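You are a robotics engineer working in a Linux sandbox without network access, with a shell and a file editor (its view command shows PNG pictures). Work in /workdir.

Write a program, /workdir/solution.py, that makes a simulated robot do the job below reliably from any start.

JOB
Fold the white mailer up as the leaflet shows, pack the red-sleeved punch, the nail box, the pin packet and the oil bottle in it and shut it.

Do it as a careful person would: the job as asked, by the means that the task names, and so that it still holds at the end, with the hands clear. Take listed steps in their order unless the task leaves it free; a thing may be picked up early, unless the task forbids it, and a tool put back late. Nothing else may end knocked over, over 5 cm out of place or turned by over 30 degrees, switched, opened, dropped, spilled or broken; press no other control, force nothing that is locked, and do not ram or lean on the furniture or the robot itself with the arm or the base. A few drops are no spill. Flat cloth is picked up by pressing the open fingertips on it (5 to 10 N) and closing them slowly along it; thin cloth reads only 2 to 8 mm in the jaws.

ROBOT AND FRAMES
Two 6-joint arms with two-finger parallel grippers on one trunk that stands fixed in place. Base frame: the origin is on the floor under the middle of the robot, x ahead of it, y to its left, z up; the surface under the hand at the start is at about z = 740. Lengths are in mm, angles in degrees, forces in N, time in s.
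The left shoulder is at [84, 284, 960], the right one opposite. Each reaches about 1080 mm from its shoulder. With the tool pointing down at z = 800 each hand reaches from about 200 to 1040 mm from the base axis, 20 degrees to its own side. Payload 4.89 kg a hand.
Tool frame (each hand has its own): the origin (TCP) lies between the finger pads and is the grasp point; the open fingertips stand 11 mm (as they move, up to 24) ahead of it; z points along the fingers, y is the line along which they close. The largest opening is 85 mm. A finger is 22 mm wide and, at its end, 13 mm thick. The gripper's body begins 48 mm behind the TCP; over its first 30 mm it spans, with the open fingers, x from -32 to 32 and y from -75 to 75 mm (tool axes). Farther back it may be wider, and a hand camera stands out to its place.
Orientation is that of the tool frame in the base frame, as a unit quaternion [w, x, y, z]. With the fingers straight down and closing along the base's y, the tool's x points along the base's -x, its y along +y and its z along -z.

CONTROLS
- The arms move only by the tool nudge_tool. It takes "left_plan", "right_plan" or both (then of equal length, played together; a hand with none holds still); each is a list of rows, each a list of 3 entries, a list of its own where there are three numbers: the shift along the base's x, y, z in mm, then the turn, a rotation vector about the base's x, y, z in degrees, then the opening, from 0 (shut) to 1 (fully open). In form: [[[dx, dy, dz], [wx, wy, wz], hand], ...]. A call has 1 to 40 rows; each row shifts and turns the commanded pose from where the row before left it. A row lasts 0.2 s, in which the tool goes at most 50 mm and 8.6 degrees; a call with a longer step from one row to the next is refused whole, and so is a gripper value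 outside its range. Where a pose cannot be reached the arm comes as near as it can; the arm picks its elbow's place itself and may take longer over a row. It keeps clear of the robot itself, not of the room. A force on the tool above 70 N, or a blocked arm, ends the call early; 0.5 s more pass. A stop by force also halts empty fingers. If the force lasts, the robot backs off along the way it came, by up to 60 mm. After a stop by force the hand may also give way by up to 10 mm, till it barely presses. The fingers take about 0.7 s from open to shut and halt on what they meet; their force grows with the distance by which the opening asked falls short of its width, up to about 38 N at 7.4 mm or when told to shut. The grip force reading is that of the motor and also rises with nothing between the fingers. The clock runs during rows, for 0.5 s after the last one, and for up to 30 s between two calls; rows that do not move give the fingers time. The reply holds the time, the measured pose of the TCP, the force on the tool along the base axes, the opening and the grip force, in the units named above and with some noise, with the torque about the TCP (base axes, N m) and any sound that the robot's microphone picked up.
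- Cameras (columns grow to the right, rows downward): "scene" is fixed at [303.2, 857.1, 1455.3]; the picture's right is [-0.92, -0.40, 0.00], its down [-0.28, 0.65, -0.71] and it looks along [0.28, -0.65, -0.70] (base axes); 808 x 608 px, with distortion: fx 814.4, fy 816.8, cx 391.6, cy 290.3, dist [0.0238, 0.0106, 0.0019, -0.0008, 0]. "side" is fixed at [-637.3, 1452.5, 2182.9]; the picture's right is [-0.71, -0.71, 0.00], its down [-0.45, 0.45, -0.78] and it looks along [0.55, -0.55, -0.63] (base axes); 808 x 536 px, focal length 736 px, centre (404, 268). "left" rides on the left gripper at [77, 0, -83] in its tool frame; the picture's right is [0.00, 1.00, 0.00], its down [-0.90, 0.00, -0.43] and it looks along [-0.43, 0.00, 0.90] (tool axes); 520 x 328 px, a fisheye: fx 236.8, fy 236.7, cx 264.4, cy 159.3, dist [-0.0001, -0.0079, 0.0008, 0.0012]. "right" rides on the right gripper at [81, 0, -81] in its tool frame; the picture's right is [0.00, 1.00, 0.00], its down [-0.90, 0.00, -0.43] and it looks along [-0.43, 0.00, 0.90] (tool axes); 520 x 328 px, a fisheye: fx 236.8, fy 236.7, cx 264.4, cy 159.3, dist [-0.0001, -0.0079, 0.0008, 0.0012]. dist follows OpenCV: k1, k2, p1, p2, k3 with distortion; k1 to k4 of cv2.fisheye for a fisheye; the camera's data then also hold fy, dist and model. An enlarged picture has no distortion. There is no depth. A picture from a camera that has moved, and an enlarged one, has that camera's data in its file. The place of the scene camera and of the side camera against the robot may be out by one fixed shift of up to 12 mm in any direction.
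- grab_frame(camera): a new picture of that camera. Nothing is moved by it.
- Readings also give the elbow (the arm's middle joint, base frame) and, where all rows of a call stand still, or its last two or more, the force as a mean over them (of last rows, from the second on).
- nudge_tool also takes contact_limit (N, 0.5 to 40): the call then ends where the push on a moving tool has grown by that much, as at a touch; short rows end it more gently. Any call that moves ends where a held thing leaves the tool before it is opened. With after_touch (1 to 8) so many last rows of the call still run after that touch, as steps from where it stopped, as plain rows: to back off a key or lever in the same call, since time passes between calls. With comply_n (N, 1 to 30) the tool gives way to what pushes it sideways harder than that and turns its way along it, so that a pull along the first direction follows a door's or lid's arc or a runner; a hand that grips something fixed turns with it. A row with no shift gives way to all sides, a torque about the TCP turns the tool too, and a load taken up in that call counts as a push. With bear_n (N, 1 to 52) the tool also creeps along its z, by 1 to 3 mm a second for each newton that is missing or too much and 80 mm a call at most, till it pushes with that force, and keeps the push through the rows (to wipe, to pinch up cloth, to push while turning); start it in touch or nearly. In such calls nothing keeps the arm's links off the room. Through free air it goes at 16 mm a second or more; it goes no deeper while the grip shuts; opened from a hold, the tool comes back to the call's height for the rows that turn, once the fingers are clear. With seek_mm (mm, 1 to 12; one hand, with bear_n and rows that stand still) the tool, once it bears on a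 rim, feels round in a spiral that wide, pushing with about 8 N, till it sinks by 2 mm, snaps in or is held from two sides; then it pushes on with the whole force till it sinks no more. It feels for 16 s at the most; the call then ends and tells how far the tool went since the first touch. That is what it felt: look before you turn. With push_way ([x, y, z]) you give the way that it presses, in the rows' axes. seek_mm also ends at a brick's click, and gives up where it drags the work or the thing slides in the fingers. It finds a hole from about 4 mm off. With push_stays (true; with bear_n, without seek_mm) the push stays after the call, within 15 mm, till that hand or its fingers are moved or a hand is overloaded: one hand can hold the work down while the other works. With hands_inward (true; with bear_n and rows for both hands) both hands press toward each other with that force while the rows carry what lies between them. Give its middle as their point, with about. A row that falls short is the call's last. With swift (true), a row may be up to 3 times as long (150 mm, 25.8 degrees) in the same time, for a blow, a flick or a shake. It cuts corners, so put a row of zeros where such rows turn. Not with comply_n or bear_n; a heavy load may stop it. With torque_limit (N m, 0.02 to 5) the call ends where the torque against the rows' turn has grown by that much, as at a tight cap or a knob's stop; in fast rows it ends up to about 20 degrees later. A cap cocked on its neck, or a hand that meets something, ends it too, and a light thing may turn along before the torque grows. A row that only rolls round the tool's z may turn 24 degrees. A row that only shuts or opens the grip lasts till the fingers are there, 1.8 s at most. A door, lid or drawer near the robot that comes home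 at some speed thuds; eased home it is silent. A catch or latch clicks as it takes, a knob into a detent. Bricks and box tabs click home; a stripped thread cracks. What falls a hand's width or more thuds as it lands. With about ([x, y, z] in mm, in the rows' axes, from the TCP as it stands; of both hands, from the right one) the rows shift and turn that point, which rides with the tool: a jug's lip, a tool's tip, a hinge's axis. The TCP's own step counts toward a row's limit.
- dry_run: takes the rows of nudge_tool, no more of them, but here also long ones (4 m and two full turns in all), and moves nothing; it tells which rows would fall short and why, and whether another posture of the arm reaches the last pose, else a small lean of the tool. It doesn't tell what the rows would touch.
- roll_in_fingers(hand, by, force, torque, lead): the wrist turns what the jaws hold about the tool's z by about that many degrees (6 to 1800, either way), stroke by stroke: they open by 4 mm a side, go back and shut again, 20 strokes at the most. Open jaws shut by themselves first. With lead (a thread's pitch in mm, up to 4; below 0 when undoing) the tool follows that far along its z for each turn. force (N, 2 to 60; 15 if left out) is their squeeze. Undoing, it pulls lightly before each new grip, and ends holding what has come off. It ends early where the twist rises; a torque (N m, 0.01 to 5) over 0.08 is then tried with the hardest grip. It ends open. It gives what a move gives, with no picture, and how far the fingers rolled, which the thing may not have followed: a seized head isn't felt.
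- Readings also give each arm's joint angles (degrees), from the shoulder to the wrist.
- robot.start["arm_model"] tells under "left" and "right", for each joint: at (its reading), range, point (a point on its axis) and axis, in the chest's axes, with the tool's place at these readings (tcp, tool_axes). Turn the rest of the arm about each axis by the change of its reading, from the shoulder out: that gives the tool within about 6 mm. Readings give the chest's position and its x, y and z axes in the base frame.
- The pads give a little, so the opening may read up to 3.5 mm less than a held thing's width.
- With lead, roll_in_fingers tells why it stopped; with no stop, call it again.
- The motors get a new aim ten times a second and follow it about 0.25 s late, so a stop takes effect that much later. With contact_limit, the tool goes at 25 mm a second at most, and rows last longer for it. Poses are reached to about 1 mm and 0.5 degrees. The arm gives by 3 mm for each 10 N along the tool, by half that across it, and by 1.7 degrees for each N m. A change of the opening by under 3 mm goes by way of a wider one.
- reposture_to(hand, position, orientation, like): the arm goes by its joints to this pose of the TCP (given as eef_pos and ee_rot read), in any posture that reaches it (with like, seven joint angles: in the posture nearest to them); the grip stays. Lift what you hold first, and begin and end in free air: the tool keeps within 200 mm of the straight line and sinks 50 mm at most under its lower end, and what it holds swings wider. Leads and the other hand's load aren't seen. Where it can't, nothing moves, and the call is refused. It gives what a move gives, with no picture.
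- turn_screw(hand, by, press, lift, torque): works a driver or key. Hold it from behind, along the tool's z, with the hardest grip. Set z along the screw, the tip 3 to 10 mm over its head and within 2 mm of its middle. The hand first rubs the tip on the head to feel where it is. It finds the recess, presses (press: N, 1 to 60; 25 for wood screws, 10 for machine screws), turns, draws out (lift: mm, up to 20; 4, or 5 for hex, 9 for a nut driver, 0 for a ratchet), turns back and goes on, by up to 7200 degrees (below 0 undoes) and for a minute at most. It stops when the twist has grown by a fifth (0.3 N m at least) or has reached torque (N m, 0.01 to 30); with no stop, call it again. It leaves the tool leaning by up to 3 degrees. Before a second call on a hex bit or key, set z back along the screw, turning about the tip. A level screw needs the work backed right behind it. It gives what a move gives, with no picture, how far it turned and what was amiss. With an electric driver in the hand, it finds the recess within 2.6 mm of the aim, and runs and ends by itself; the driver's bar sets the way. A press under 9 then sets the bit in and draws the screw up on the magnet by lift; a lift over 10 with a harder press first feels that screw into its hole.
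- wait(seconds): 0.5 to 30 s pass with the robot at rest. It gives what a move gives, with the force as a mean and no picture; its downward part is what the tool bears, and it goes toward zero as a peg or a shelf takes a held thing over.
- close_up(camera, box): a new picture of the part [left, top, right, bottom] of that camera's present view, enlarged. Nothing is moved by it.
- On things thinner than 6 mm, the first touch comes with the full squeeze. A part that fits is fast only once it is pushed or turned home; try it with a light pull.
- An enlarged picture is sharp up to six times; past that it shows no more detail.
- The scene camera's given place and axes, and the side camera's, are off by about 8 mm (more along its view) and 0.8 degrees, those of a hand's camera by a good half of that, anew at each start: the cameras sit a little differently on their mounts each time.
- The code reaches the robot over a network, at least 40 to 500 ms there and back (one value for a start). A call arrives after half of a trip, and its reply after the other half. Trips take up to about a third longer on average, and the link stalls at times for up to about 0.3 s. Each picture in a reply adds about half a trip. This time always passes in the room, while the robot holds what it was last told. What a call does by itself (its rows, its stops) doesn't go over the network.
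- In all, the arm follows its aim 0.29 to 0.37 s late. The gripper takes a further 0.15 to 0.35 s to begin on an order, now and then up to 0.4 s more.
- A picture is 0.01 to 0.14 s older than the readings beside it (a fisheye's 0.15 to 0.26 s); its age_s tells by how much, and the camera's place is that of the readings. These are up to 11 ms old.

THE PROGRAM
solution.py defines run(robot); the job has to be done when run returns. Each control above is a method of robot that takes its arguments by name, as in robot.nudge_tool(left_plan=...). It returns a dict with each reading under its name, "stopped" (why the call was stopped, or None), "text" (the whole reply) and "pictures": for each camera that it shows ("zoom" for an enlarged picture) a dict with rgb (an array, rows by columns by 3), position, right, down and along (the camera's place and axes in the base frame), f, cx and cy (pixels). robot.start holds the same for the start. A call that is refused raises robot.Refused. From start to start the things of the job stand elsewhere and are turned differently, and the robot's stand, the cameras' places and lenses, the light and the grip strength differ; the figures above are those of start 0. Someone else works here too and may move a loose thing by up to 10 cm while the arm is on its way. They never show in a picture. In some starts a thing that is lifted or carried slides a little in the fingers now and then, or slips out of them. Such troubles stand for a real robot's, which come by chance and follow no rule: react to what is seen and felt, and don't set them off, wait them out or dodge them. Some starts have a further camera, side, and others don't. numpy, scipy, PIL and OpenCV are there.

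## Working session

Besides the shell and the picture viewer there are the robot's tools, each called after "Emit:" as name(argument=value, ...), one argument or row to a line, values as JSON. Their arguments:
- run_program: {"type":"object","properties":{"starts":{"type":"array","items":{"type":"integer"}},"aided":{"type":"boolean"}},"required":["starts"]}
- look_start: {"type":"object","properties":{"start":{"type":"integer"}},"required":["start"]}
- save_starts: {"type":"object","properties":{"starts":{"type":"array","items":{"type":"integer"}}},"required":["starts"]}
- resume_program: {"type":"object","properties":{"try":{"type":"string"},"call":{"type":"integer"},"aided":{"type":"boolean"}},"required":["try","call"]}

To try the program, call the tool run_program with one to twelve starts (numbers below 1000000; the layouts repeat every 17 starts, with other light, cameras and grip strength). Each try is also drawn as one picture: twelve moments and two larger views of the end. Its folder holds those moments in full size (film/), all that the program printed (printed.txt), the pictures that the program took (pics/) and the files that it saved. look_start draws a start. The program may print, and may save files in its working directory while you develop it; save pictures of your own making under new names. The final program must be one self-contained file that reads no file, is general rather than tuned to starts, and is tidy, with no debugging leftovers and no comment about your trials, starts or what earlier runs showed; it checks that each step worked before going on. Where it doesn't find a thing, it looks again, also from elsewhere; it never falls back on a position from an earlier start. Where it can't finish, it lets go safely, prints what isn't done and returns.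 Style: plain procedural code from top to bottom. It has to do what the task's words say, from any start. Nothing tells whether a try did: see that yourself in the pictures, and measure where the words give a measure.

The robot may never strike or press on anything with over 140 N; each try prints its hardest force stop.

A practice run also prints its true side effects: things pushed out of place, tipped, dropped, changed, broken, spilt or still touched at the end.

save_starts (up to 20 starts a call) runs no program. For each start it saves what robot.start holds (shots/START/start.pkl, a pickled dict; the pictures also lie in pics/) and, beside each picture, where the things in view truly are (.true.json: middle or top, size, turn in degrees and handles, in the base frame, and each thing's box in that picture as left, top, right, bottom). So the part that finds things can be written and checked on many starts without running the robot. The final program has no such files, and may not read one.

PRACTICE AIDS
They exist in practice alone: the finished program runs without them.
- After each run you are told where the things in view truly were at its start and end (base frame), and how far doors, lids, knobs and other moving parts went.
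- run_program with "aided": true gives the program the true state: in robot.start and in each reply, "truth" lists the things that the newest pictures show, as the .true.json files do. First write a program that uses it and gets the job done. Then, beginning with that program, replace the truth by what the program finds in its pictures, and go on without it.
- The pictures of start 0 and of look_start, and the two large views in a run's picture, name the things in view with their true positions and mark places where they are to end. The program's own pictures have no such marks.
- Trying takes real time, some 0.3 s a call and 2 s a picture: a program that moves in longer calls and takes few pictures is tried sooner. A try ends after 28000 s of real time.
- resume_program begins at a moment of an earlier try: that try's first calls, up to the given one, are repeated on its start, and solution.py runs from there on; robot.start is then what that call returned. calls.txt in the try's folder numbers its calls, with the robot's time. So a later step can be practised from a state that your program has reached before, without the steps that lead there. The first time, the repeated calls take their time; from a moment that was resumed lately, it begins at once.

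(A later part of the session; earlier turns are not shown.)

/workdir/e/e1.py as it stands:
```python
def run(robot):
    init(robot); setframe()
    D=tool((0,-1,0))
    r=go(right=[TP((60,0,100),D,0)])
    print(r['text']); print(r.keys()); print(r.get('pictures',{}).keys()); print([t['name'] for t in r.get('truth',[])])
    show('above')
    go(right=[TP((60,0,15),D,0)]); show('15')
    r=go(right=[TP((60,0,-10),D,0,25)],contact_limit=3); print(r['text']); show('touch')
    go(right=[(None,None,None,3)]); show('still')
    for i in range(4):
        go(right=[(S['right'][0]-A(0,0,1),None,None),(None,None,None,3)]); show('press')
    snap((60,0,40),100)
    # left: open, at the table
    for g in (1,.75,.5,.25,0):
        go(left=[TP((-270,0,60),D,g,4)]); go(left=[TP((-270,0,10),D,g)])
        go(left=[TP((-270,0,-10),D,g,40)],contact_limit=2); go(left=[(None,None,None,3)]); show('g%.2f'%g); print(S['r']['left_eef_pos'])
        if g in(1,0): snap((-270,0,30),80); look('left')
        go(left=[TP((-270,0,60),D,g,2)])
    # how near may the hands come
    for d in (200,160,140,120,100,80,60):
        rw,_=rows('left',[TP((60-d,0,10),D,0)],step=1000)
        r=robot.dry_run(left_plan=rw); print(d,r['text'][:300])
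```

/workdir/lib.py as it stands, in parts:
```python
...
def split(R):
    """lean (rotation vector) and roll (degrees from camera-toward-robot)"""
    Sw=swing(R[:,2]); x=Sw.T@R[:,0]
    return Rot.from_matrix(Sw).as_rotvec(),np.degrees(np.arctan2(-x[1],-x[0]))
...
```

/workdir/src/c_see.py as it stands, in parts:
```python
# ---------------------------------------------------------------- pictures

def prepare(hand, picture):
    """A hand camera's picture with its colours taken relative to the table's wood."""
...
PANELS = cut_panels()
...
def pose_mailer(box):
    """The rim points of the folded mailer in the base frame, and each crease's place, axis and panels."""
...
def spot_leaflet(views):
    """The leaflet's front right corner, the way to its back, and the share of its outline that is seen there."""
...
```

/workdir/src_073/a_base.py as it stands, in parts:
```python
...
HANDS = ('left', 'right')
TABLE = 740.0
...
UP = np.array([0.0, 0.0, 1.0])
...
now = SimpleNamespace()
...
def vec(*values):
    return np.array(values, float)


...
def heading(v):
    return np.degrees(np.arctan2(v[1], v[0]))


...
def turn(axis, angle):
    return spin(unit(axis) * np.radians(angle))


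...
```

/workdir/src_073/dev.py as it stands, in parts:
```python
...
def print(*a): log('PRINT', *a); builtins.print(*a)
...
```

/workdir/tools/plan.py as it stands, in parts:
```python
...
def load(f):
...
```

```bash
cd /workdir && cat src/e_fold.py
```

```text
# ---------------------------------------------------------------- folding the tray
# Card springs back, so each crease is bent well past its place and held there for a while.

def named(part):
    return ('right ' if now.side > 0 else 'left ') + part


def angle_of(name):
    return now.box.folds.get(name, 0)


def on_wall(angle, radius, face=-CARD / 2):
    """How far out from its crease and how high a point on a wall's outer face is."""
    return radius * cos(angle) - face * sin(angle), CARD / 2 + radius * sin(angle) + face * cos(angle)


def at_slots(height, opening=26, rows=1, u=101, front_up=0):
    axes = turn((1, 0, 0), -front_up) @ leaning(45, (-1, 0, 0), (1, 0, 0))
    return at((u, 0, height), axes, opening, x=-11, rows=rows)


def pinch_slots(hand):
    """Let the fingertips' corners drop into the two slots of one side and grip the card between them."""
    move({hand: over(hand, at_slots(24, 48, u=103), 160)})
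    press_at(hand, at_slots(7, 48, u=103), 5)
    bear(hand, 5, [shifted(hand, -6 * now.side * now.axes[:, 0], 4), shifted(hand, 0, 4), stay(8, 26), stay(4)])
    check_hold(hand, 33, 41, 'the slots')


def under_front(angle):
    axes, (out, z) = leaning(35, (0, -1, 0)), on_wall(angle, 60)
    overlap = axes[:, 2] if angle < 55 else vec(0, cos(angle), -sin(angle))
    return at(vec(85, -59 - out, z) + 10 * overlap, axes, x=-11)


def under_lid(angle, away=0):
    point = vec(72, 59 + 195 * cos(angle) + 8 * sin(angle), 195 * sin(angle) - 14 * cos(angle))
    return at(point + (away, 0, 0), leaning(48, flat(22), UP), x=11)


def start_walls():
    """Lift the blank, put the other hand's fingers under a wall, lay the blank down and raise that wall."""
    holder, folder = work_on(1)
    axes = leaning(35, (0, -1, 0))
    pinch_slots(holder)
    if angle_of('front') < 15:
        move({holder: [at_slots(45, rows=4)]})
        move({folder: over(folder, at((85, -150, 25), axes, x=-11), 160) + [under_front(24)]})
        move({holder: [at_slots(28, rows=3, front_up=3), at_slots(11, rows=4, front_up=5.5), at_slots(3, rows=4, front_up=1),
                       stay(1)]})
        bear(holder, 15)
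        move({folder: [under_front(a) for a in range(28, 73, 4)] + [stay(2)] + [under_front(a) for a in range(64, 23, -8)]
              + [at((85, -135, 35), axes, x=-11), at((100, -130, 110), leaning(15, (0, -1, 0)), x=-11)]})
        now.box.folds['front'] = 31
    if angle_of('back') < 15:
        move({holder: [at_slots(55, rows=5)]})
        move({folder: [at((230, -100, 130), UPRIGHT, x=-11), at((200, 235, 130), leaning(48, flat(22), UP), x=11),
                       under_lid(10, 60), under_lid(10)]})
        move({holder: [at_slots(14, rows=6, front_up=-3), at_slots(3, rows=3), stay(1)]})
        bear(holder, 15)
        move({folder: [under_lid(a) for a in range(14, 83, 4)] + [stay(3)] + [under_lid(a) for a in range(70, 25, -6)]
              + [under_lid(25, 70), under_lid(25, 110), at((260, 130, 170), leaning(20, flat(22), UP))]})
        now.box.folds['back'] = 31
    let_go(holder, 48, 60)


def stand_back_wall(folder):
    def on_lid(angle, radius, lean=0):
        out, z = on_wall(angle, radius)
        return at((70, 59 + out, z), leaning(lean, flat(22), (-1, 0, 0)), y=-8)

    def on_back(angle, radius, u=-30):
        out, z = on_wall(angle, radius)
        return at((u, 59 + out, z), leaning(25, (0, 1, 0), (-1, 0, 0)), y=8)

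    low = min(25, angle_of('back') - 5)
    move({folder: over(folder, under_lid(low, 110), 200) + [under_lid(low, 70), under_lid(low)]
          + [under_lid(a) for a in range(25, 91, 5)]
          + [on_lid(a, 195, 1.2 * max(0, 130 - a)) for a in range(95, 136, 5)]})
    move({folder: [on_back(133, 190, 60), on_back(131, 60), on_back(140, 50), on_back(147, 50), stay(30),
                   on_back(131, 60), on_back(125, 190, 60)] + [on_lid(a, 200) for a in range(120, 89, -10)]
          + [on_lid(70, 220), on_lid(80, 290), at((70, 90, 315), pointing((-1, 0, 0)))]}, step=25)
    now.box.folds['back'] = 85


def stand_front_wall(folder):
    def on_front(angle):
        out, z = on_wall(angle, 60 if angle < 90 else 48)
        return at((-70, -59 - out, z - 12 * (angle < 90)), UPRIGHT, x=-11)

    move({folder: [at((0, -140, 300), UPRIGHT, x=-11), at((-70, -140, 20), UPRIGHT, x=-11)]
          + [on_front(a) for a in range(25, 151, 5)] + [stay(34)] + [on_front(a) for a in range(143, 59, -10)]
          + [at((0, -100, 150), UPRIGHT, x=-11)]})
    now.box.folds['front'] = 84


def stand_walls():
    """Hold the blank down by its left panel and bend the back and the front wall until they stay up."""
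    holder, folder = work_on(1)
    axes = leaning(12, (-1, 0, 0))
    move({holder: over(holder, at((-205, 0, 24), axes, FULL, x=11), 190)})
    press_at(holder, at((-205, 0, 7), axes, FULL, x=11), 30)
    if angle_of('back') < 70:
        stand_back_wall(folder)
    if angle_of('front') < 70:
        stand_front_wall(folder)
    let_go(holder, FULL)


def at_front_wall(z, opening=0, out=0, rows=1):
    """The fingers astride the front wall, which leans out by this angle."""
    lean = turn((1, 0, 0), out)
    return at(vec(-50, -59, 0) + lean @ (0, 0, z), lean @ leaning(8, (-1, 0, 0)), opening, x=11, rows=rows)


def hold_front_wall(hand, out):
    move({hand: over(hand, at_front_wall(80, 40, 4), 160)})
    feel_along(hand, [at_front_wall(45, 40, 4)])
    move({hand: [at_front_wall(30, 40, 4), at_front_wall(10, 14, out, 4), at_front_wall(7, 0, out, 4), stay(1)]})
    bear(hand, 20)
    check_hold(hand, 1.5, 6, 'the front wall')


def fold_ears(side):
    """Sweep the two ears of one side round with the shut fingers."""
    def behind_front_ear(angle, z=24):
        radius, corner = 45 if angle <= 90 else 38, 11 * np.clip((90 - angle) / 10, -1, 1) + 8 * (80 < angle < 100)
        return at((117.8 + radius * cos(angle) + 1.5 * sin(angle), -59 + radius * sin(angle) - 1.5 * cos(angle) - corner, z),
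                  UPRIGHT)

    def behind_back_ear(angle):
        radius, corner = 46 if angle <= 90 else 38, 11 * np.clip((90 - angle) / 10, -1, 1) + 8 * (80 < angle < 100)
        facing = min(angle + 15, 90)
        point = vec(104.8, 61.5, 24) + radius * flat(-angle) + 1.5 * flat(90 - angle)
        return at(point + 13 * flat(90 - facing) - corner * flat(-facing), leaning(30 - facing / 9, flat(-facing)))

    holder, folder = work_on(side)
    hold_front_wall(holder, 0)
    move({folder: over(folder, behind_front_ear(-20, 90), 160) + [behind_front_ear(a) for a in range(-20, 141, 10)]
          + [behind_front_ear(148), stay(25)] + [behind_front_ear(a) for a in range(140, 59, -20)]
          + [behind_front_ear(50, 110)]})
    now.box.folds[named('front ear')] = 72
    outward = leaning(30, (1, 0, 0))
    move({folder: [at((215, 0, 110), leaning(20, (1, 0, 0))), at((215, 95, 60), outward), at((155, 95, 24), outward)]
          + [behind_back_ear(a) for a in range(0, 151, 10)] + [stay(25)] + [behind_back_ear(a) for a in range(140, 59, -20)]
          + [at((175, 15, 40), leaning(20, (0, -1, 0))), at((200, 0, 130), UPRIGHT)]})
    now.box.folds[named('back ear')] = 72
    let_go(holder, 30)


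def raise_side(side):
    """Tip the tray up, put the fingers under the side panel, set the tray down and bend the outer wall up.

    The front wall is held leaning out: that lifts its ear, which would else jam against the rising wall.
    """
    def under(u, z, lean=55, rows=1):
        return at((u, -15, z), leaning(lean, (1, 0, 0), (-1, 0, 1)), x=11, rows=rows)

    def on_arc(angle):
        out, z = on_wall(angle, np.interp(angle, (48, 68), (105, 78)))
        return under(108.3 + out, z, np.interp(angle, (60, 90), (55, 40)))

    holder, folder = work_on(side)
    hold_front_wall(holder, 10)
    place, axes, _ = now.aim[holder]
    place = place + 5 * UP
    move({holder: [(place + 24 * UP, turn(now.axes[:, 1], -7 * side) @ axes, None, 5)],
          folder: over(folder, under(255, 50), 130) + [under(255, 22, rows=3)]})
    move({folder: [under(210, 22, rows=2)]})
    move({holder: [(place, axes, None, 6), stay(1)]})
    bear(holder, 20)
    move({folder: [on_arc(a) for a in range(15, 91, 3)]
          + [stay(8), under(160, 75, 40), under(240, 85, 30), at((245, -15, 110), pointing((-1, -1, 0)))]})
    move({holder: [at_front_wall(7, 0, -1, 5), stay(1)]})
    now.box.folds.update({named('outer'): 40, named('front ear'): 86, named('back ear'): 80})
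    let_go(holder, 34)


def hold_left_wall(hand):
    def at_wall(v, z, opening=0, rows=1):
        return at((-105, v, z), leaning(10, (0, -1, 0)), opening, rows=rows)

    move({hand: over(hand, at_wall(-15, 85, 34), 160)})
    feel_along(hand, [at_wall(-8, 50, 34)])
    move({hand: [at_wall(0, 20, 34, 2), at_wall(0, 20, rows=4), stay(2)]})
    check_hold(hand, 7, 13, 'the left wall')
    bear(hand, 20)


def hold_back_ear(hand):
    """Grip the far side's back ear and tip it down until the back wall is almost upright.

    If that wall leans out, its ear props up the double wall's top; if it leans in, its own edge does.
    """
    def at_ear(u, v, z, opening=0, tipped=0, rows=1):
        tip = turn((1, 0, 0), tipped)
        return at(vec(u, 59, 0) + tip @ (0, v - 59, z), tip @ leaning(5, (0, -1, 0)), opening, rows=rows)

    move({hand: over(hand, at_ear(-111, 15, 90, 32), 160)})
    feel_along(hand, [at_ear(-111, 30, 34, 32)])
    move({hand: [at_ear(-105.5, 30, 32, rows=6), stay(3)]})
    check_hold(hand, 1.5, 6, 'the back ear')
    move({hand: [at_ear(-105.5, 30, 32, 0, 86 - angle_of('back'), 5)]})
    bear(hand, 8)


def roll_side(side):
    """Roll the inner wall over the ears, squeeze it against the outer wall and press its tabs home.

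    The hand leans far out, so that a fingertip and not the finger's side meets the panel. That finger
    bends the wall's top just above its crease while the other one keeps the outer wall up.
    """
    def pushing(u, z, opening, lean, rows=1):
        return at((u, 0, z), leaning(lean, (1, 0, 0), (0, -1, 0)), opening, y=-opening / 2, rows=rows)

    def astride(inner, outer, z, rows=1):
        return at(((inner + outer) / 2, 0, z), UPRIGHT, outer - inner, rows=rows)

    def swung(angle):
        return astride(100 - 47 * sin(angle), 113, 62 - 47 * cos(angle))

    holder, folder = work_on(side)
    (hold_left_wall if side > 0 else hold_back_ear)(holder)
    move({folder: over(folder, pushing(270, 50, 38, 35), 200)
          + [pushing(258, 25, 38, 40, 2), pushing(208, 41, 38, 50, 4), pushing(183, 50, 38, 50, 3)]})
    move({folder: [pushing(122, 48, 38, 50, 12), pushing(113, 50, 38, 25, 6), astride(103, 141, 67, 5), stay(1)]})
    bear(folder, 25)
    if measured(folder)[0][2] < astride(103, 141, 54)[0][2]:
        raise Trouble('the finger slipped off the inner wall')
    move({folder: [astride(101, 139, 65, 2), pushing(148, 42, 55, 25, 4), pushing(111, 46, 55, 25, 6), astride(57, 113, 42, 6)]})
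    move({folder: [swung(a) for a in range(65, 24, -5)] + [astride(82, 112, 17), stay(2)]})
    now.clicks = 0
    now.box.folds.update({named(part): 89 for part in ('outer', 'top', 'inner', 'front ear', 'back ear')}, back=87)
    move({folder: [astride(90, 110, 20.5, 4), astride(96, 110, 22.5, 4), astride(100, 110, 24, 4),
                   astride(105, 105, 24, 5), stay(2)]})
    check_width(folder, 7, 13, 'the double wall')
    move({folder: [astride(105, 105, 16, 3), stay(1)]})
    above, on = (at((103, 0, z), leaning(10, (0, -1, 0)), rows=3) for z in (85, 71))
    move({folder: [astride(98, 112, 20, 5), astride(90, 120, 85, 2), above, on, stay(1)]})
    for newtons in (10, 20, 35):
        if newtons < 30 or now.clicks < 2:
            bear(folder, newtons)
    move({folder: [above]})
    let_go(holder, 14)


def carry_tray(place):
    """Take the tray by its front wall to another place, just clear of the table."""
    holder, other = work_on(1)
    park(other)
    hold_front_wall(holder, 5)
    move({holder: [at_front_wall(19, 0, 8, 3)]})
    set_frame(place, -90)
    move({holder: [at_front_wall(19, 0, 8, 3), at_front_wall(7, 0, 5, 3), stay(1)]}, step=15, swing=3)
    let_go(holder, 34)
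```

```bash
cd /workdir && cat src/f_pack.py src/g_shut.py; cat tools/leaf.py; ls runs 2>/dev/null | tail -5; ls
```

```text
# ---------------------------------------------------------------- picking and packing

SPOTS = {'punch': (0, -24), 'nail box': (-32, 21), 'pin packet': (26, 26), 'oil bottle': (42, 21)}


def grip_point(name, thing):
    """Where the fingertips go: on the punch at the inner end of its sleeve, on the others at the middle."""
    x, y, _ = thing.centre + 17 * (name == 'punch') * thing.way
    return vec(x, y, TABLE + (13 if name == 'punch' else 8))


def best_grip(hand, name, lean, field):
    thing = now.things[name]
    poses = [tip_at(grip_point(name, thing), leaning(lean, s * thing.way), thing.size[1] + 24) for s in (1, -1)]
    costs = [pose_cost(hand, field, *pose[:3]) + abs(posture(hand, *pose[:2])[1]) / 100 for pose in poses]
    return poses[np.argmin(costs)][1], min(costs)


def pick(hand, name, lean):
    """Look at a thing from just above it and grip it. Tells whether its way points to the camera's side."""
    for _ in range(4):
        before = now.things[name]
        axes = best_grip(hand, name, lean, obstacles(without=name))[0]
        hover = tip_at(grip_point(name, before) + 130 * UP, pointing(axes[:, 0]), FULL)
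        move({hand: over(hand, hover, 320) + [stay(3)]})
        thing = now.things[name] = spot_thing(name, [snap(hand)], before.centre) or find_thing(name, [])
        if np.linalg.norm(thing.centre - before.centre) < 20 and abs(thing.way @ before.way) > cos(15):
            break
    else:
        raise Trouble(f'the {name} was not seen clearly')
    forward = np.sign(thing.way @ axes[:, 0])
    point, axes, across = grip_point(name, thing), leaning(lean, forward * thing.way), thing.size[1]
    move({hand: [tip_at(point + (thing.size[2] + 12) * UP, axes, across + 24, 3)]})
    feel_along(hand, [tip_at(point, axes, across + 24)], 8)
    move({hand: [tip_at(point, axes, across - 2, 3), stay(3, 0), stay(1)]})
    check_hold(hand, across - 7, across + 4, f'the {name}')
    return forward


def carry_thing(hand, name, goal):
    """Carry what is held to a pose, at that pose's height and by the freest of a few ways."""
    (start, _, _), (end, axes, _, _), field = now.aim[hand], goal, obstacles(without=name)
    lift = [shifted(hand, 15 * UP, 2), (vec(*start[:2], end[2]), None, 0, 2)]
    ways = [lift + [(vec(x, y, end[2]), turned, 0, 1), (end, axes, 0, 1)]
            for x in (start[0], end[0], 480, 560) for y in (start[1], end[1]) for turned in (None, axes)]

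    def cost(way):
        poses = interpolate(hand, way, 35, 8)
        return path_cost(pose_cost(hand, field, *map(np.array, zip(*poses)))) + len(poses) / 20

    move({hand: min(ways, key=cost)}, step=35)


def set_down(hand, goal, opening, slide=None):
    """Lower what is held until it touches, slide it along if so asked, and open the fingers there."""
    touched = move({hand: [goal[:2] + (0, 1)]}, contact_limit=6)
    if slide is not None:
        move({hand: [shifted(hand, 2 * touched * UP)]})
        move({hand: [shifted(hand, slide)]}, contact_limit=6)
    now.held.clear()
    move({hand: [shifted(hand, UP), stay(4, opening), shifted(hand, 30 * UP, 3)]})


def shift_thing(name, centre, way):
    pick('left', name, 0)
    thing, field = now.things[name], obstacles(without=name)
    point, across = vec(*centre[:2], TABLE + 8), thing.size[1]
    axes = min((pointing(way), pointing(-way)), key=lambda axes: abs(posture('left', point, axes)[1])
               + 100 * pose_cost('left', field, *tip_at(point, axes, across + 24)[:3]))
    carry_thing('left', name, tip_at(point + 40 * UP, axes, across))
    move({'left': [tip_at(point + 12 * UP, axes, across)[:2] + (0, 2)]})
    set_down('left', tip_at(point, axes, across), across + 16)
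    thing.centre, thing.way = vec(*centre[:2], thing.centre[2]), way


def in_tray(name, forward, z, du=0):
    """The pose that holds a thing at this height over its place in the tray."""
    work_on(1)
    axes = pointing((1, 0, 0)) if name == 'punch' else leaning(18, (0, -1, 0))
    off_middle = -10 * forward * (name in ('punch', 'oil bottle')) * unit(axes[:, 0] * (1, 1, 0))
    return at(vec(*SPOTS[name], z) + (du, 0, 0) + off_middle, axes, now.things[name].size[1])[:2] + (0, 1)


def put_in(hand, name, forward):
    """Lower a thing into the tray. The pin packet is slid along to make room for the bottle."""
    slide = -32 * now.axes[:, 0] if name == 'pin packet' else None
    move({hand: [in_tray(name, forward, 100, 250 if hand == 'right' else -250), in_tray(name, forward, 100)]}, step=35)
    set_down(hand, in_tray(name, forward, 18 if name == 'punch' else 12.5), now.things[name].size[1] + 7, slide)
    if name == 'punch':
        move({hand: [at((-10 * forward, v, z), leaning(lean, (0, -1, 0), (1, 0, 0)), rows=rows) for v, z, lean, rows in
                     ((-24, 60, 0, 1), (-15, 60, 12, 3), (22, 55, 25, 2), (22, 18, 25, 3), (-4, 17, 12, 8),
                      (-4, 17, 12, 2), (5, 18, 15, 2), (0, 130, 15, 2))]})
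    else:
        move({hand: [shifted(hand, 90 * UP, 2)]})
    move({hand: [at((190 if hand == 'right' else -190, -40, 180), now.axes.T @ now.aim[hand][1], 40)]})


def is_in_tray(name, views):
    """Whether the thing's colour, for the white bottle that of its nozzle, shows between the tray's walls."""
    points = grid(np.arange(-98, 99, 2), np.arange(-56, 57, 2), [15]) @ now.axes.T + now.origin
    colour, least = ('green', 5) if name == 'oil bottle' else (THINGS[name][0], 80)
    return max(lookup(getattr(view, colour), project(view, points)).sum() for view in views) >= least


def fetch(name):
    hand = 'right' if name == 'punch' else 'left'
    forward = pick(hand, name, 0 if name == 'punch' else 18)
    carry_thing(hand, name, in_tray(name, forward, 100, 250 if hand == 'right' else -250))
    put_in(hand, name, forward)


def pack(name):
    for _ in range(5):
        attempt(fetch, name)
        if is_in_tray(name, look_at_mailer()):
            del now.things[name]
            return
    raise Trouble(f'the {name} could not be packed')


# ---------------------------------------------------------------- shutting the lid
# Here the lid's lean is counted from the upright toward the front wall.

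def lid_way(lean):
    return vec(0, -sin(lean), cos(lean))


def on_lid(lean, reach):
    return vec(0, 61, 62.5) + reach * lid_way(lean)


def on_tuck(lean, bent, reach, u, face=0):
    return on_lid(lean, 115) + reach * lid_way(lean + bent) + face * lid_way(lean + bent + 90) + (u, 0, 0)


def fold_wings():
    """Grip both wings from above, turn them in and lower the lid until they are between the side walls."""
    def at_wing(side, lean, bent, opening=0, away=0, rows=1):
        work_on(side)
        outward = vec(cos(bent), 0, 0) + sin(bent) * lid_way(lean + 90)
        axes = pointing(outward, -lid_way(lean) * cos(12) - outward * sin(12))
        return at(on_lid(lean, 76) + (96.8, 0, 0) + 26 * outward - away * axes[:, 2], axes, opening, rows=rows)

    def both(*poses):
        move({hand: [at_wing(side, *pose) for pose in poses] for hand, side in zip(HANDS, (-1, 1))})

    lean = angle_of('back') + angle_of('lid') - 88
    bent = {side: angle_of(name) for side, name in ((-1, 'left wing'), (1, 'right wing'))}
    sides = dict(zip(HANDS, (-1, 1)))
    move({hand: over(hand, at_wing(side, lean, bent[side], 36, 60), 240)
          + [at_wing(side, lean, bent[side], 36, rows=3), at_wing(side, lean, bent[side], rows=4), stay(2)]
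          for hand, side in sides.items()})
    for hand in HANDS:
        check_hold(hand, 1.5, 6, 'its wing')
    both(*[(0, a) for a in range(6, 97, 6) if a > min(bent.values())])
    both(*[(a, 95 if a < 40 else 92) for a in range(4, 57, 4)], (56, 92, 0, 0, 10))
    now.held.clear()
    both((56, 90, 24, 0, 3), (50, 90, 24, 70, 3), (20, 60, 24, 110))
    now.box.folds.update({'lid': 34, 'left wing': 86, 'right wing': 86})
    for hand, side in sides.items():
        work_on(side)
        move({hand: [at((210, -50, 250), UPRIGHT, 24)]})


def back_up(hand):
    """Stand the open fingers behind the back wall, so that the light box cannot slide away."""
    z = unit((0.3, -0.72, -1))
    axes = pointing(np.cross(np.cross(z, (0, -1, 0)), z), z)
    move({hand: [at((-270, -20, 200), UPRIGHT, 76)]
          + [at(point, axes, 76, x=11, rows=rows) for point, rows in
             (((-240, 110, 120), 1), ((15, 100, 80), 1), ((15, 80, 42), 3), ((15, 62.5, 42), 4))] + [stay(1)]})


def crease_tuck(hand, lean):
    """Grip the tuck from the side and bend it in."""
    def at_tuck(lean, bent, opening=0, away=0, rows=1):
        way = lid_way(lean + bent)
        axes = pointing(way, vec(-cos(22), 0, 0) + sin(22) * way)
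        return at(on_tuck(lean, bent, 46, 74) - away * axes[:, 2], axes, opening, rows=rows)

    aside = leaning(50, (1, 0.7, 0), (0, -1, 0))
    move({hand: [at((230, 20, 230), aside, 76), at_tuck(lean, 0, 76, 60), at_tuck(lean, 0, 76, rows=3),
                 at_tuck(lean, 0, rows=7), stay(2)]})
    check_hold(hand, 1.5, 6, 'the tuck')
    move({hand: [at_tuck(35 + a / 10, a) for a in range(5, 71, 5)]
          + [at_tuck(43.5, 85, rows=4), at_tuck(44.7, 97, rows=4), stay(3), at_tuck(38, 50, rows=8)]})
    now.held.clear()
    move({hand: [at_tuck(38, 50, 24, rows=3), at_tuck(38, 50, 24, 60, 2), at((200, -50, 220), aside, 46)]})
    now.box.folds['tuck'] = 50


def shut_lid():
    """Crease the tuck, steer it behind the front wall with one finger and press the lid down."""
    def finger(point, lean=20, opening=46, which=1, rows=1):
        axes = leaning(lean, (0, -1, 0), (1, 0, 0))
        return at(point, axes, opening, y=which * opening / 2 * np.sign(-axes[1, 1]), rows=rows)

    def behind_tuck(bent, above=0, rows=1):
        return finger(on_tuck(33 + 0.22 * (bent - 45), bent, 38, 35, -1.5) + above * UP, rows=rows)

    fence, folder = work_on(-1)
    back_up(fence)
    if angle_of('tuck') < 30:
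        crease_tuck(folder, angle_of('lid') + angle_of('back') - 86.5)
    move({folder: [finger((150, -70, 195)), behind_tuck(45, 25), behind_tuck(45, rows=3)]
          + [behind_tuck(a) for a in range(50, 116, 5)]
          + [stay(1), finger((35, -47, 82), rows=6), finger((35, -49, 70), rows=5), stay(1)]})
    resync(fence)
    move({folder: [finger((35, -6, 85), 0, 72, -1, 6), stay(1)],
          fence: [shifted(fence, now.axes @ (0, 25, 10), 3), shifted(fence, now.axes @ (100, 40, 100), 3)]})
    move({folder: [finger((35, -6, 66), 0, 72, -1, 8), stay(1)]})
    bear(folder, 12, [stay(15)])
    move({folder: [shifted(folder, 15 * UP, 5), shifted(folder, 100 * UP, 2)], fence: [at((-220, 20, 200), UPRIGHT, 76)]})
    now.box.folds.update(back=91, lid=87, tuck=92)


import sys,os
exec(open('tools/ev.py').read().split("if __name__")[0])
now.mount={h:np.zeros(6) for h in HANDS}
import json
LEAF={}
for f in glob.glob('shots/*/pics/000_*.true.json'):
    j=json.load(open(f)); j=j if isinstance(j,list) else j.get('things',[])
    for t in j:
        if t['name']=='leaflet': LEAF[int(f.split('/')[1])%17]=t
for run in sys.argv[1:]:
  for f in sorted(glob.glob(f'runs/{run}*/data.pkl')):
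    now.wood={}; st=int(f.split('/')[1].split('start')[1]); L=LEAF.get(st%17)
    V=[r for r in stream(f) if r['kind']=='view']
    def near(v,p): return np.linalg.norm(np.array(v['pic']['position'][:2])-p)<15
    vs=[next((v for v in V if v['hand']==h and near(v,p)),None) for h,p in (('left',(423,200)),('right',(419,-200)))]
    if vs[0] is None or L is None: print(f,'none'); continue
    a=turn(UP,L['yaw']); c=vec(*L['centre'][:2],TABLE)+a@(210,-94,0)
    out=f'{st%17:2d} {c[0]:.0f},{c[1]:.0f} {L["yaw"]+90:.0f}'
    for sel in (vs[:1],vs):
        t=time.time(); k,b,s=spot_leaflet([prepare(v['hand'],v['pic']) for v in sel])
        out+=f' | {k[0]-c[0]:.0f},{k[1]-c[1]:.0f} {heading(b)-L["yaw"]-90:.1f} s{s:.2f} {time.time()-t:.1f}s'
    print(out)
078_start15
079_start10
079_start15
080_start10
080_start15
__pycache__
e
lg
lib.py
mk
mk2
pics
runs
shots
sm
solution.py
src
src_073
start0
tools
tr
v
```

```bash
cd /workdir && cat runs/080_start10/log.txt | cut -c1-170; cat runs/080_start15/log.txt | cut -c1-170; ls runs/080_start15 runs/080_start15/pics
```

```text
3 11s grip 3.8 1,-1,0 -0,0,-0
4 13s L R 2,1,0 3.8 L 0,0,-0 M 663,-7,745 -41.0 left inner wall:509,129,742 lid:781,126,746
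5 17s 5 R 0,-1,-1 3.2 L 1,-0,-0 M 673,-11,750 -40.0 left inner wall:514,120,742 lid:786,126,753
6 21s 10 R 0,0,2 3.2 L -0,1,1 M 687,-15,758 -36.0 left inner wall:522,107,742 lid:792,127,762
7 25s 15 R 1,-2,0 3.2 L -0,0,0 M 673,-17,760 -40.0 left inner wall:516,114,742 lid:786,120,766
8 29s 20 R -1,0,-4 3.2 L -0,0,1 M 666,-20,759 -41.0 left inner wall:511,115,742 lid:782,115,765
9 33s 25 R -1,1,-6 3.2 L 0,-1,-0 M 670,-25,759 -40.0 lid:783,112,765 leaflet:830,395,882
10 37s 30 R 4,-1,-3 2.8 L -6,-0,6 M 676,-30,761 -38.0 left inner wall:515,96,741 lid:785,110,766 leaflet:829,395,883
11 41s 33 R 6,1,-5 3.3 L -7,0,8 M 682,-36,762 -37.0 left inner wall:517,86,741 lid:787,107,768 leaflet:827,395,884
12 44s 35 R 4,1,-7 3.3 L -5,-1,6 M 690,-41,764 -35.0 left inner wall:521,75,741 lid:790,106,770 leaflet:828,394,885
13 48s 38 R 4,-1,-7 3.3 L -2,0,1 M 704,-46,767 -31.0 left inner wall:529,60,742 lid:795,107,772 leaflet:828,395,885
14 52s 43 R 6,-1,-9 3.3 L -6,1,6 M 718,-48,771 -28.0 lid:800,109,776 leaflet:826,397,887
15 56s 46 R 8,2,-7 3.8 L -8,-0,8 M 719,-50,774 -28.0 left inner wall:540,46,742 lid:802,108,779 leaflet:824,396,889
16 60s 46 R 7,1,-7 3.8 L -6,0,8 M 719,-50,773 -28.0 left inner wall:540,45,742 lid:801,107,778 leaflet:826,396,889
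17 64s 46 R 6,-2,-7 3.8 L -9,2,8 M 719,-50,772 -28.0 left inner wall:539,45,742 lid:801,107,777 leaflet:826,396,889
18 68s 46 R 7,-1,-8 3.8 L -5,-0,4 M 719,-51,772 -28.0 left inner wall:539,44,742 lid:801,106,777 leaflet:827,396,888
19 72s 46 R 6,0,-8 3.8 L -7,1,6 M 719,-51,772 -28.0 left inner wall:539,44,742 lid:801,106,776 leaflet:828,396,888
20 76s 46 R 8,-2,-5 3.8 L -10,3,11 M 718,-52,772 -28.0 left inner wall:539,44,742 lid:801,105,776 leaflet:827,396,888
21 80s 46 R 7,1,-6 3.8 L -8,0,7 M 718,-62,760 -28.0 left inner wall:536,35,743 lid:801,95,768 leaflet:826,397,888
22 84s 46 R 7,0,-7 4.0 L -6,-1,6 M 716,-63,753 -29.0 left inner wall:536,36,744 lid:801,92,762 leaflet:825,397,889
23 88s 46 R 5,-1,-7 4.0 L -5,0,6 M 716,-63,753 -29.0 left inner wall:536,36,744 lid:801,92,762 leaflet:824,397,889
24 92s 46 R 6,0,-6 4.0 L -5,-0,5 M 716,-63,753 -29.0 left inner wall:536,36,743 lid:801,92,762 leaflet:824,397,889
25 96s 46 R 6,-0,-7 4.0 L -6,-0,5 M 716,-63,753 -29.0 left inner wall:536,36,743 lid:801,92,762 leaflet:824,397,889
26 99s 46 R 5,-0,-7 4.0 L -6,-1,5 M 716,-63,753 -29.0 left inner wall:536,36,743 lid:801,92,762 leaflet:824,397,889
3 10s grip 3.8 1,0,0 -1,-0,-0
4 12s L R 1,-1,0 3.8 L -0,-1,0 M 675,-42,744 -116.0 left inner wall:765,143,744 lid:834,-120,744 leaflet:862,335,874
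5 16s 5 R 0,0,-2 3.4 L -0,0,-0 M 678,-44,747 -116.0 left inner wall:767,142,748 lid:838,-120,751 leaflet:858,336,878
6 20s 10 R 0,0,-2 3.4 L -1,-1,0 M 680,-45,749 -115.0 left inner wall:768,142,752 lid:840,-120,756 leaflet:857,338,881
7 23s 15 R 2,-2,-6 2.7 L -1,1,4 M 675,-44,754 -117.0 left inner wall:768,140,755 lid:832,-124,773 leaflet:853,338,883
8 27s 19 R 0,-1,-6 3.1 L -2,3,10 M 662,-42,755 -120.0 left inner wall:765,137,755 lid:815,-130,775 leaflet:848,337,883
9 31s 20 R 2,-2,-7 2.7 L 2,-0,3 M 658,-40,753 -121.0 left inner wall:765,137,755 lid:809,-131,770 leaflet:849,337,883
10 34s 24 R 2,-1,-5 2.7 L -1,1,4 M 646,-36,754 -124.0 left inner wall:763,134,755 lid:792,-136,775 leaflet:846,336,883
11 38s 28 R 1,-1,-8 3.7 L -6,2,12 M 636,-33,754 -127.0 left inner wall:761,131,755 lid:776,-140,775 leaflet:844,335,884
12 42s 29 R 1,-0,-8 3.7 L -4,1,7 M 633,-32,754 -128.0 left inner wall:760,130,755 lid:771,-141,772 leaflet:844,335,884
13 45s 31 R 2,0,-9 3.7 L -4,0,7 M 631,-32,754 -129.0 left inner wall:759,129,756 lid:768,-142,775 leaflet:845,334,885
14 49s 33 R 4,-0,-10 3.7 L -3,1,9 M 627,-31,755 -130.0 left inner wall:759,127,756 lid:762,-145,776 leaflet:844,334,886
15 53s 35 R 4,-1,-11 3.7 L -4,2,9 M 623,-30,755 -131.0 left inner wall:758,125,757 lid:756,-146,776 leaflet:843,334,886
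16 56s 36 R 5,-1,-10 3.7 L -5,1,9 M 622,-31,755 -131.0 left inner wall:758,124,757 lid:754,-147,777 leaflet:843,334,886
17 60s 38 R 5,-2,-11 3.4 L -5,1,9 M 624,-33,756 -131.0 left inner wall:758,123,757 lid:757,-148,780 leaflet:840,334,888
18 64s 39 R 5,-1,-10 3.4 L -5,1,10 M 624,-34,756 -131.0 left inner wall:759,122,757 lid:758,-149,779 leaflet:840,334,888
19 68s 40 R 4,-0,-10 3.4 L -5,1,10 M 627,-36,756 -130.0 left inner wall:759,122,758 lid:761,-149,781 leaflet:840,335,888
20 71s 41 R 4,-1,-10 3.4 L -5,1,10 M 630,-39,757 -129.0 left inner wall:760,121,758 lid:766,-150,782 leaflet:839,334,889
21 75s 43 R 6,-1,-11 4.0 L -6,1,11 M 634,-43,758 -128.0 left inner wall:761,120,758 lid:772,-151,785 leaflet:837,334,890
22 79s 43 R 6,0,-11 4.0 L -3,1,8 M 638,-46,759 -127.0 left inner wall:762,119,759 lid:779,-150,788 leaflet:835,335,891
23 82s 45 R 6,-2,-10 4.3 L -4,1,10 M 638,-48,760 -127.0 left inner wall:762,117,759 lid:778,-153,790 leaflet:833,334,892
24 86s 45 R 4,-1,-11 4.3 L -5,2,10 M 640,-49,759 -127.0 left inner wall:762,116,759 lid:780,-154,790 leaflet:833,334,891
25 90s 45 R 5,-0,-10 4.3 L -5,1,10 M 643,-52,759 -125.0 left inner wall:762,116,759 lid:786,-154,789 leaflet:833,334,891
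26 94s 45 R 4,-1,-11 4.1 L -5,1,9 M 648,-55,759 -124.0 left inner wall:763,116,759 lid:793,-153,788 leaflet:835,334,890
runs/080_start15:
calls.txt
data.pkl
film
film.png
log.txt
pics
printed.txt
solution.py
trace.txt

runs/080_start15/pics:
000_left.json
000_left.png
000_right.json
000_right.png
000_scene.json
000_scene.png
000_side.json
000_side.png
001_scene.json
001_scene.png
040_left.json
040_left.png
041_right.json
041_right.png
042_scene.json
042_scene.png
043_zoom.json
043_zoom.png
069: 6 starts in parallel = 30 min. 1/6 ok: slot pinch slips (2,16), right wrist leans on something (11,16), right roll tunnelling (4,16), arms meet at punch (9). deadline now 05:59
069: room WALL ~10 mm behind table back edge (x=926 in layout 16); front-wall lay-down needs hand pitch ~4 deg (pinch pops out)
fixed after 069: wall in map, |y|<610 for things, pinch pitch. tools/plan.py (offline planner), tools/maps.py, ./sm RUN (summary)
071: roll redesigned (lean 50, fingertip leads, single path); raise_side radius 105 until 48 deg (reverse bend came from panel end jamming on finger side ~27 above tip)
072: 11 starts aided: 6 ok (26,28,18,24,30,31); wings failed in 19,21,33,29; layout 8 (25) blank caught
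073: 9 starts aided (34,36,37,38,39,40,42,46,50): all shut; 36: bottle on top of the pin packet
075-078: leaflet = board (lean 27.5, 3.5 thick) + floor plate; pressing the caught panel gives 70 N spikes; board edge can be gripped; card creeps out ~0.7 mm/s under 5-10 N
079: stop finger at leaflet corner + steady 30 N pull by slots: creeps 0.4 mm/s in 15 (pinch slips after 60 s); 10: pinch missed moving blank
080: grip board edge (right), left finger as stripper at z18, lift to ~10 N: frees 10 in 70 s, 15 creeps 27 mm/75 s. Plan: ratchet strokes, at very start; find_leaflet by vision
```

```bash
cd /workdir && cat > tools/leafgeo.py <<'EOF'
import sys,os,json
exec(open('tools/ev.py').read().split("if __name__")[0])
import matplotlib; matplotlib.use('Agg')
EOF
python3 -c "import matplotlib; print(matplotlib.__version__)"; ls shots; cat tools/ev.py | head -40
```

```text
0
1
10
11
12
13
14
15
16
2
3
4
5
6
7
8
9
"""offline check of look_at_mailer on saved data: tools/ev.py RUN... [-v n]"""
import sys,pickle,glob,time,copy
exec(''.join(open(f).read() for f in sorted(glob.glob('src/[a-i]_*.py'))))
from PIL import Image
TN = {'front': 'front wall', 'back': 'back wall', 'lid': 'lid', 'tuck': 'tuck flap'}
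for _s in ('left ', 'right '):
    TN.update({_s + a: _s + b for a, b in (('front ear', 'front ear'), ('back ear', 'back ear'), ('wing', 'lid wing'), ('outer', 'outer wall'), ('top', 'wall top'), ('inner', 'inner wall'))})
ab = lambda n: ''.join(w[0] for w in n.split()) if ' ' in n else n[:2]
def stream(f):
    out=[]
    with open(f,'rb') as h:
        while True:
            try: out.append(pickle.load(h))
            except EOFError: return out
def looks(run):
    for f in sorted(glob.glob(f'runs/{run}*/data.pkl')):
        cur=None; inland=None
        for r in stream(f)+[dict(kind='end')]:
            if r['kind']=='map': inland=r['inland']
            if r['kind']=='view':
                if cur and len(cur['views'])<6 and r['n']-cur['last']<=3: cur['views'].append(r); cur['last']=r['n']
            else:
                if cur and cur['views']: yield cur
                cur=dict(r,inland=inland,views=[],last=r['n']+1,run=f.split('/')[1]) if r['kind']=='look' else None
def overlay(view,box,z=2):
    im=cv2.resize(view.lens['rgb'],None,fx=z,fy=z,interpolation=cv2.INTER_CUBIC)
    P,Wy,O,_=pose_mailer(box); k,q,n,g=outline_in(view,P,Wy,O); off,f=edge_offsets(view,q,n,2)
    for p,o,ok in zip(q,off,f): cv2.circle(im,tuple(np.rint((p+.5)*z-.5).astype(int)),1,(0,255,0) if ok and abs(o)<1.2 else (255,0,0),-1)
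    return im
def setup(L):
    now.inland=L['inland']; now.wood={}; now.mount=copy.deepcopy(L['mount']); now.calibrated=True; now.rehearsal=None
    now.box=SimpleNamespace(**copy.deepcopy(L['prior'])); now.origin,now.axes=now.box.origin,now.box.axes
    return [prepare(v['hand'],v['pic']) for v in L['views']]
def line(L,b):
    T=L['views'][-1]['T']; m=T.get('white mailer')
    if not m: return ' '.join(f"{ab(n)}={b.folds.get(n,0):.0f}" for n in b.folds)
    A=turn(UP,m['yaw']); e=A.T@(b.origin-vec(*m['centre'][:2],TABLE))
    tf={n:T[t]['now'] for n,t in TN.items() if t in T}
    return f"err {e[0]:.1f},{e[1]:.1f} {wrap(heading(b.axes[:,0])-m['yaw']):.1f} "+' '.join(f"{ab(n)}={b.folds.get(n,0):.0f}/{tf[n]:.0f}" for n in tf if n in L['worked'] or abs(b.folds.get(n,0)-tf[n])>6)
if __name__=='__main__':Traceback (most recent call last):
  File "<string>", line 1, in <module>
    import matplotlib; print(matplotlib.__version__)
    ^^^^^^^^^^^^^^^^^
ModuleNotFoundError: No module named 'matplotlib'
```

```bash
cd /workdir && cat > tools/leafgeo.py <<'EOF'
import sys,os,json
exec(open('tools/ev.py').read().split("if __name__")[0])
tiles=[]
for st in range(17):
    T={}
    for f in glob.glob(f'shots/{st}/pics/000_*.true.json'):
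        j=json.load(open(f)); j=j if isinstance(j,list) else j.get('things',[])
        for t in j: T[t['name']]=t
    L,M=T['leaflet'],T['white mailer']
    a=turn(UP,L['yaw']); c=vec(*L['centre'][:2],TABLE)+a@(210,-96.5,0)
    box=SimpleNamespace(origin=vec(*M['centre'][:2],TABLE),axes=turn(UP,M['yaw']),folds={})
    P,_,O,_=pose_mailer(box)
    loc=(P-c)@a   # x: toward right (0 at corner), y: back
    under=loc[(loc[:,0]<0)&(loc[:,0]>-420)]
    pen=under[:,1].max() if len(under) else -999
    S=pickle.load(open(f'shots/{st}/start.pkl','rb'))
    now.wood={}; now.mount={h:np.zeros(6) for h in HANDS}
    vs=[prepare(h,S['pictures'][h]) for h in HANDS]
    k,b,s=spot_leaflet(vs[:1])
    print(st,f'corner {c[0]:.0f},{c[1]:.0f} yaw {L["yaw"]+90:.0f} pen {pen:.0f}', 'n in',((loc[:,0]<0)&(loc[:,1]>0)).sum(), f'| start view {k[0]-c[0]:.0f},{k[1]-c[1]:.0f} {heading(b)-L["yaw"]-90:.1f} s{s:.2f}', np.round(S['left_eef_pos']), 'tilt',M['tilt'], 'z', M['centre'][2])
    if st in (1,7,8,10,15,6):
        im=np.full((450,450,3),255,np.uint8)
        px=lambda p:(int(450-(p[1]+350)/2.2),int(450-(p[0]-300)/1.6*0.727*1.0*1.0))
        px=lambda p:(int(450-(p[1]+350)/2),int(450-(p[0]-250)/2))
        for n in PANELS:
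            q=P[O==n]; q=q[:len(q)//2]; cv2.polylines(im,[np.array([px(p) for p in q])],True,(0,0,0),1)
        cv2.polylines(im,[np.array([px(c+a@d) for d in ((0,0,0),(-420,0,0),(-420,190,0),(0,190,0))])],True,(255,0,0),1)
        cv2.putText(im,str(st),(10,30),0,1,(0,0,255),2); tiles.append(im)
Image.fromarray(np.vstack([np.hstack(tiles[:3]),np.hstack(tiles[3:6])])).save('v/s.png')
EOF
python3 tools/leafgeo.py
```

```text
0 corner 722,256 yaw 6 pen -43 n in 0 | start view 7,-2 0.8 s0.92 [ 690.  396. 1002.] tilt 0 z 741.0
1 corner 676,306 yaw -2 pen 30 n in 14 | start view 2,-4 -0.2 s0.73 [ 595.  387. 1080.] tilt 3 z 746.0
2 corner 728,258 yaw 2 pen -999 n in 0 | start view -5,-10 -0.5 s1.00 [ 568.  303. 1032.] tilt 0 z 741.0
3 corner 789,148 yaw 8 pen -249 n in 0 | start view -6,-2 -0.5 s0.95 [650. 371. 992.] tilt 0 z 741.0Traceback (most recent call last):
  File "/workdir/tools/leafgeo.py", line 9, in <module>
    L,M=T['leaflet'],T['white mailer']
        ~^^^^^^^^^^^
KeyError: 'leaflet'
```

View /workdir/v/s.png

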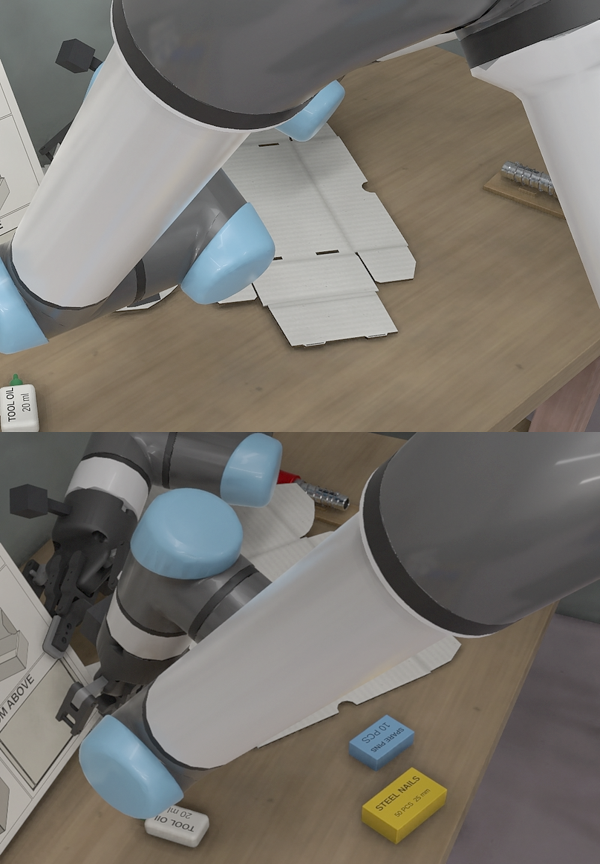

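```bash
cd /workdir && python3 - <<'EOF'
s=open('tools/leafgeo.py').read()
s=s.replace("    L,M=T['leaflet'],T['white mailer']\n","    if 'leaflet' not in T or 'white mailer' not in T: print(st,'no truth',list(T)[:3]); continue\n    L,M=T['leaflet'],T['white mailer']\n")
s=s.replace("Image.fromarray(","tiles+=[tiles[0]*0]*6\nImage.fromarray(")
open('tools/leafgeo.py','w').write(s)
EOF
python3 tools/leafgeo.py
```

```text
0 corner 722,256 yaw 6 pen -43 n in 0 | start view 7,-2 0.8 s0.92 [ 690.  396. 1002.] tilt 0 z 741.0
1 corner 676,306 yaw -2 pen 30 n in 14 | start view 2,-4 -0.2 s0.73 [ 595.  387. 1080.] tilt 3 z 746.0
2 corner 728,258 yaw 2 pen -999 n in 0 | start view -5,-10 -0.5 s1.00 [ 568.  303. 1032.] tilt 0 z 741.0
3 corner 789,148 yaw 8 pen -249 n in 0 | start view -6,-2 -0.5 s0.95 [650. 371. 992.] tilt 0 z 741.0
4 no truth ['white mailer', 'red-sleeved punch', 'white mailer inside']
5 corner 847,228 yaw 4 pen -78 n in 0 | start view -1,2 -1.8 s0.73 [ 636.  397. 1012.] tilt 0 z 741.0
6 corner 842,290 yaw 0 pen -999 n in 0 | start view -2,6 -0.8 s0.54 [ 636.  460. 1005.] tilt 0 z 741.0
7 corner 773,139 yaw 3 pen 21 n in 8 | start view -5,1 -0.8 s0.84 [ 669.  248. 1060.] tilt 4 z 749.0
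8 no truth ['white mailer', 'red-sleeved punch', 'white mailer inside']
9 no truth ['white mailer', 'red-sleeved punch', 'white mailer inside']
10 corner 744,171 yaw -1 pen 128 n in 92 | start view 0,2 0.2 s0.51 [ 550.  372. 1060.] tilt 1 z 743.0
11 corner 737,152 yaw 1 pen -181 n in 0 | start view 1,-6 -1.8 s0.73 [644. 390. 973.] tilt 0 z 741.0
12 corner 786,71 yaw 0 pen -999 n in 0 | start view -4,-3 0.0 s1.00 [ 663.  272. 1076.] tilt 0 z 741.0
13 corner 834,301 yaw -1 pen -999 n in 0 | start view -3,-5 -0.5 s1.00 [ 683.  423. 1040.] tilt 0 z 741.0
14 corner 659,307 yaw -5 pen -999 n in 0 | start view 1,-2 -1.0 s0.81 [ 618.  520. 1037.] tilt 0 z 741.0
15 corner 768,122 yaw 1 pen 55 n in 30 | start view 3,-3 -0.2 s0.84 [712. 241. 985.] tilt 2 z 743.0
16 corner 742,140 yaw 0 pen -276 n in 0 | start view 2,-6 0.0 s0.86 [ 606.  290. 1038.] tilt 0 z 741.0
```

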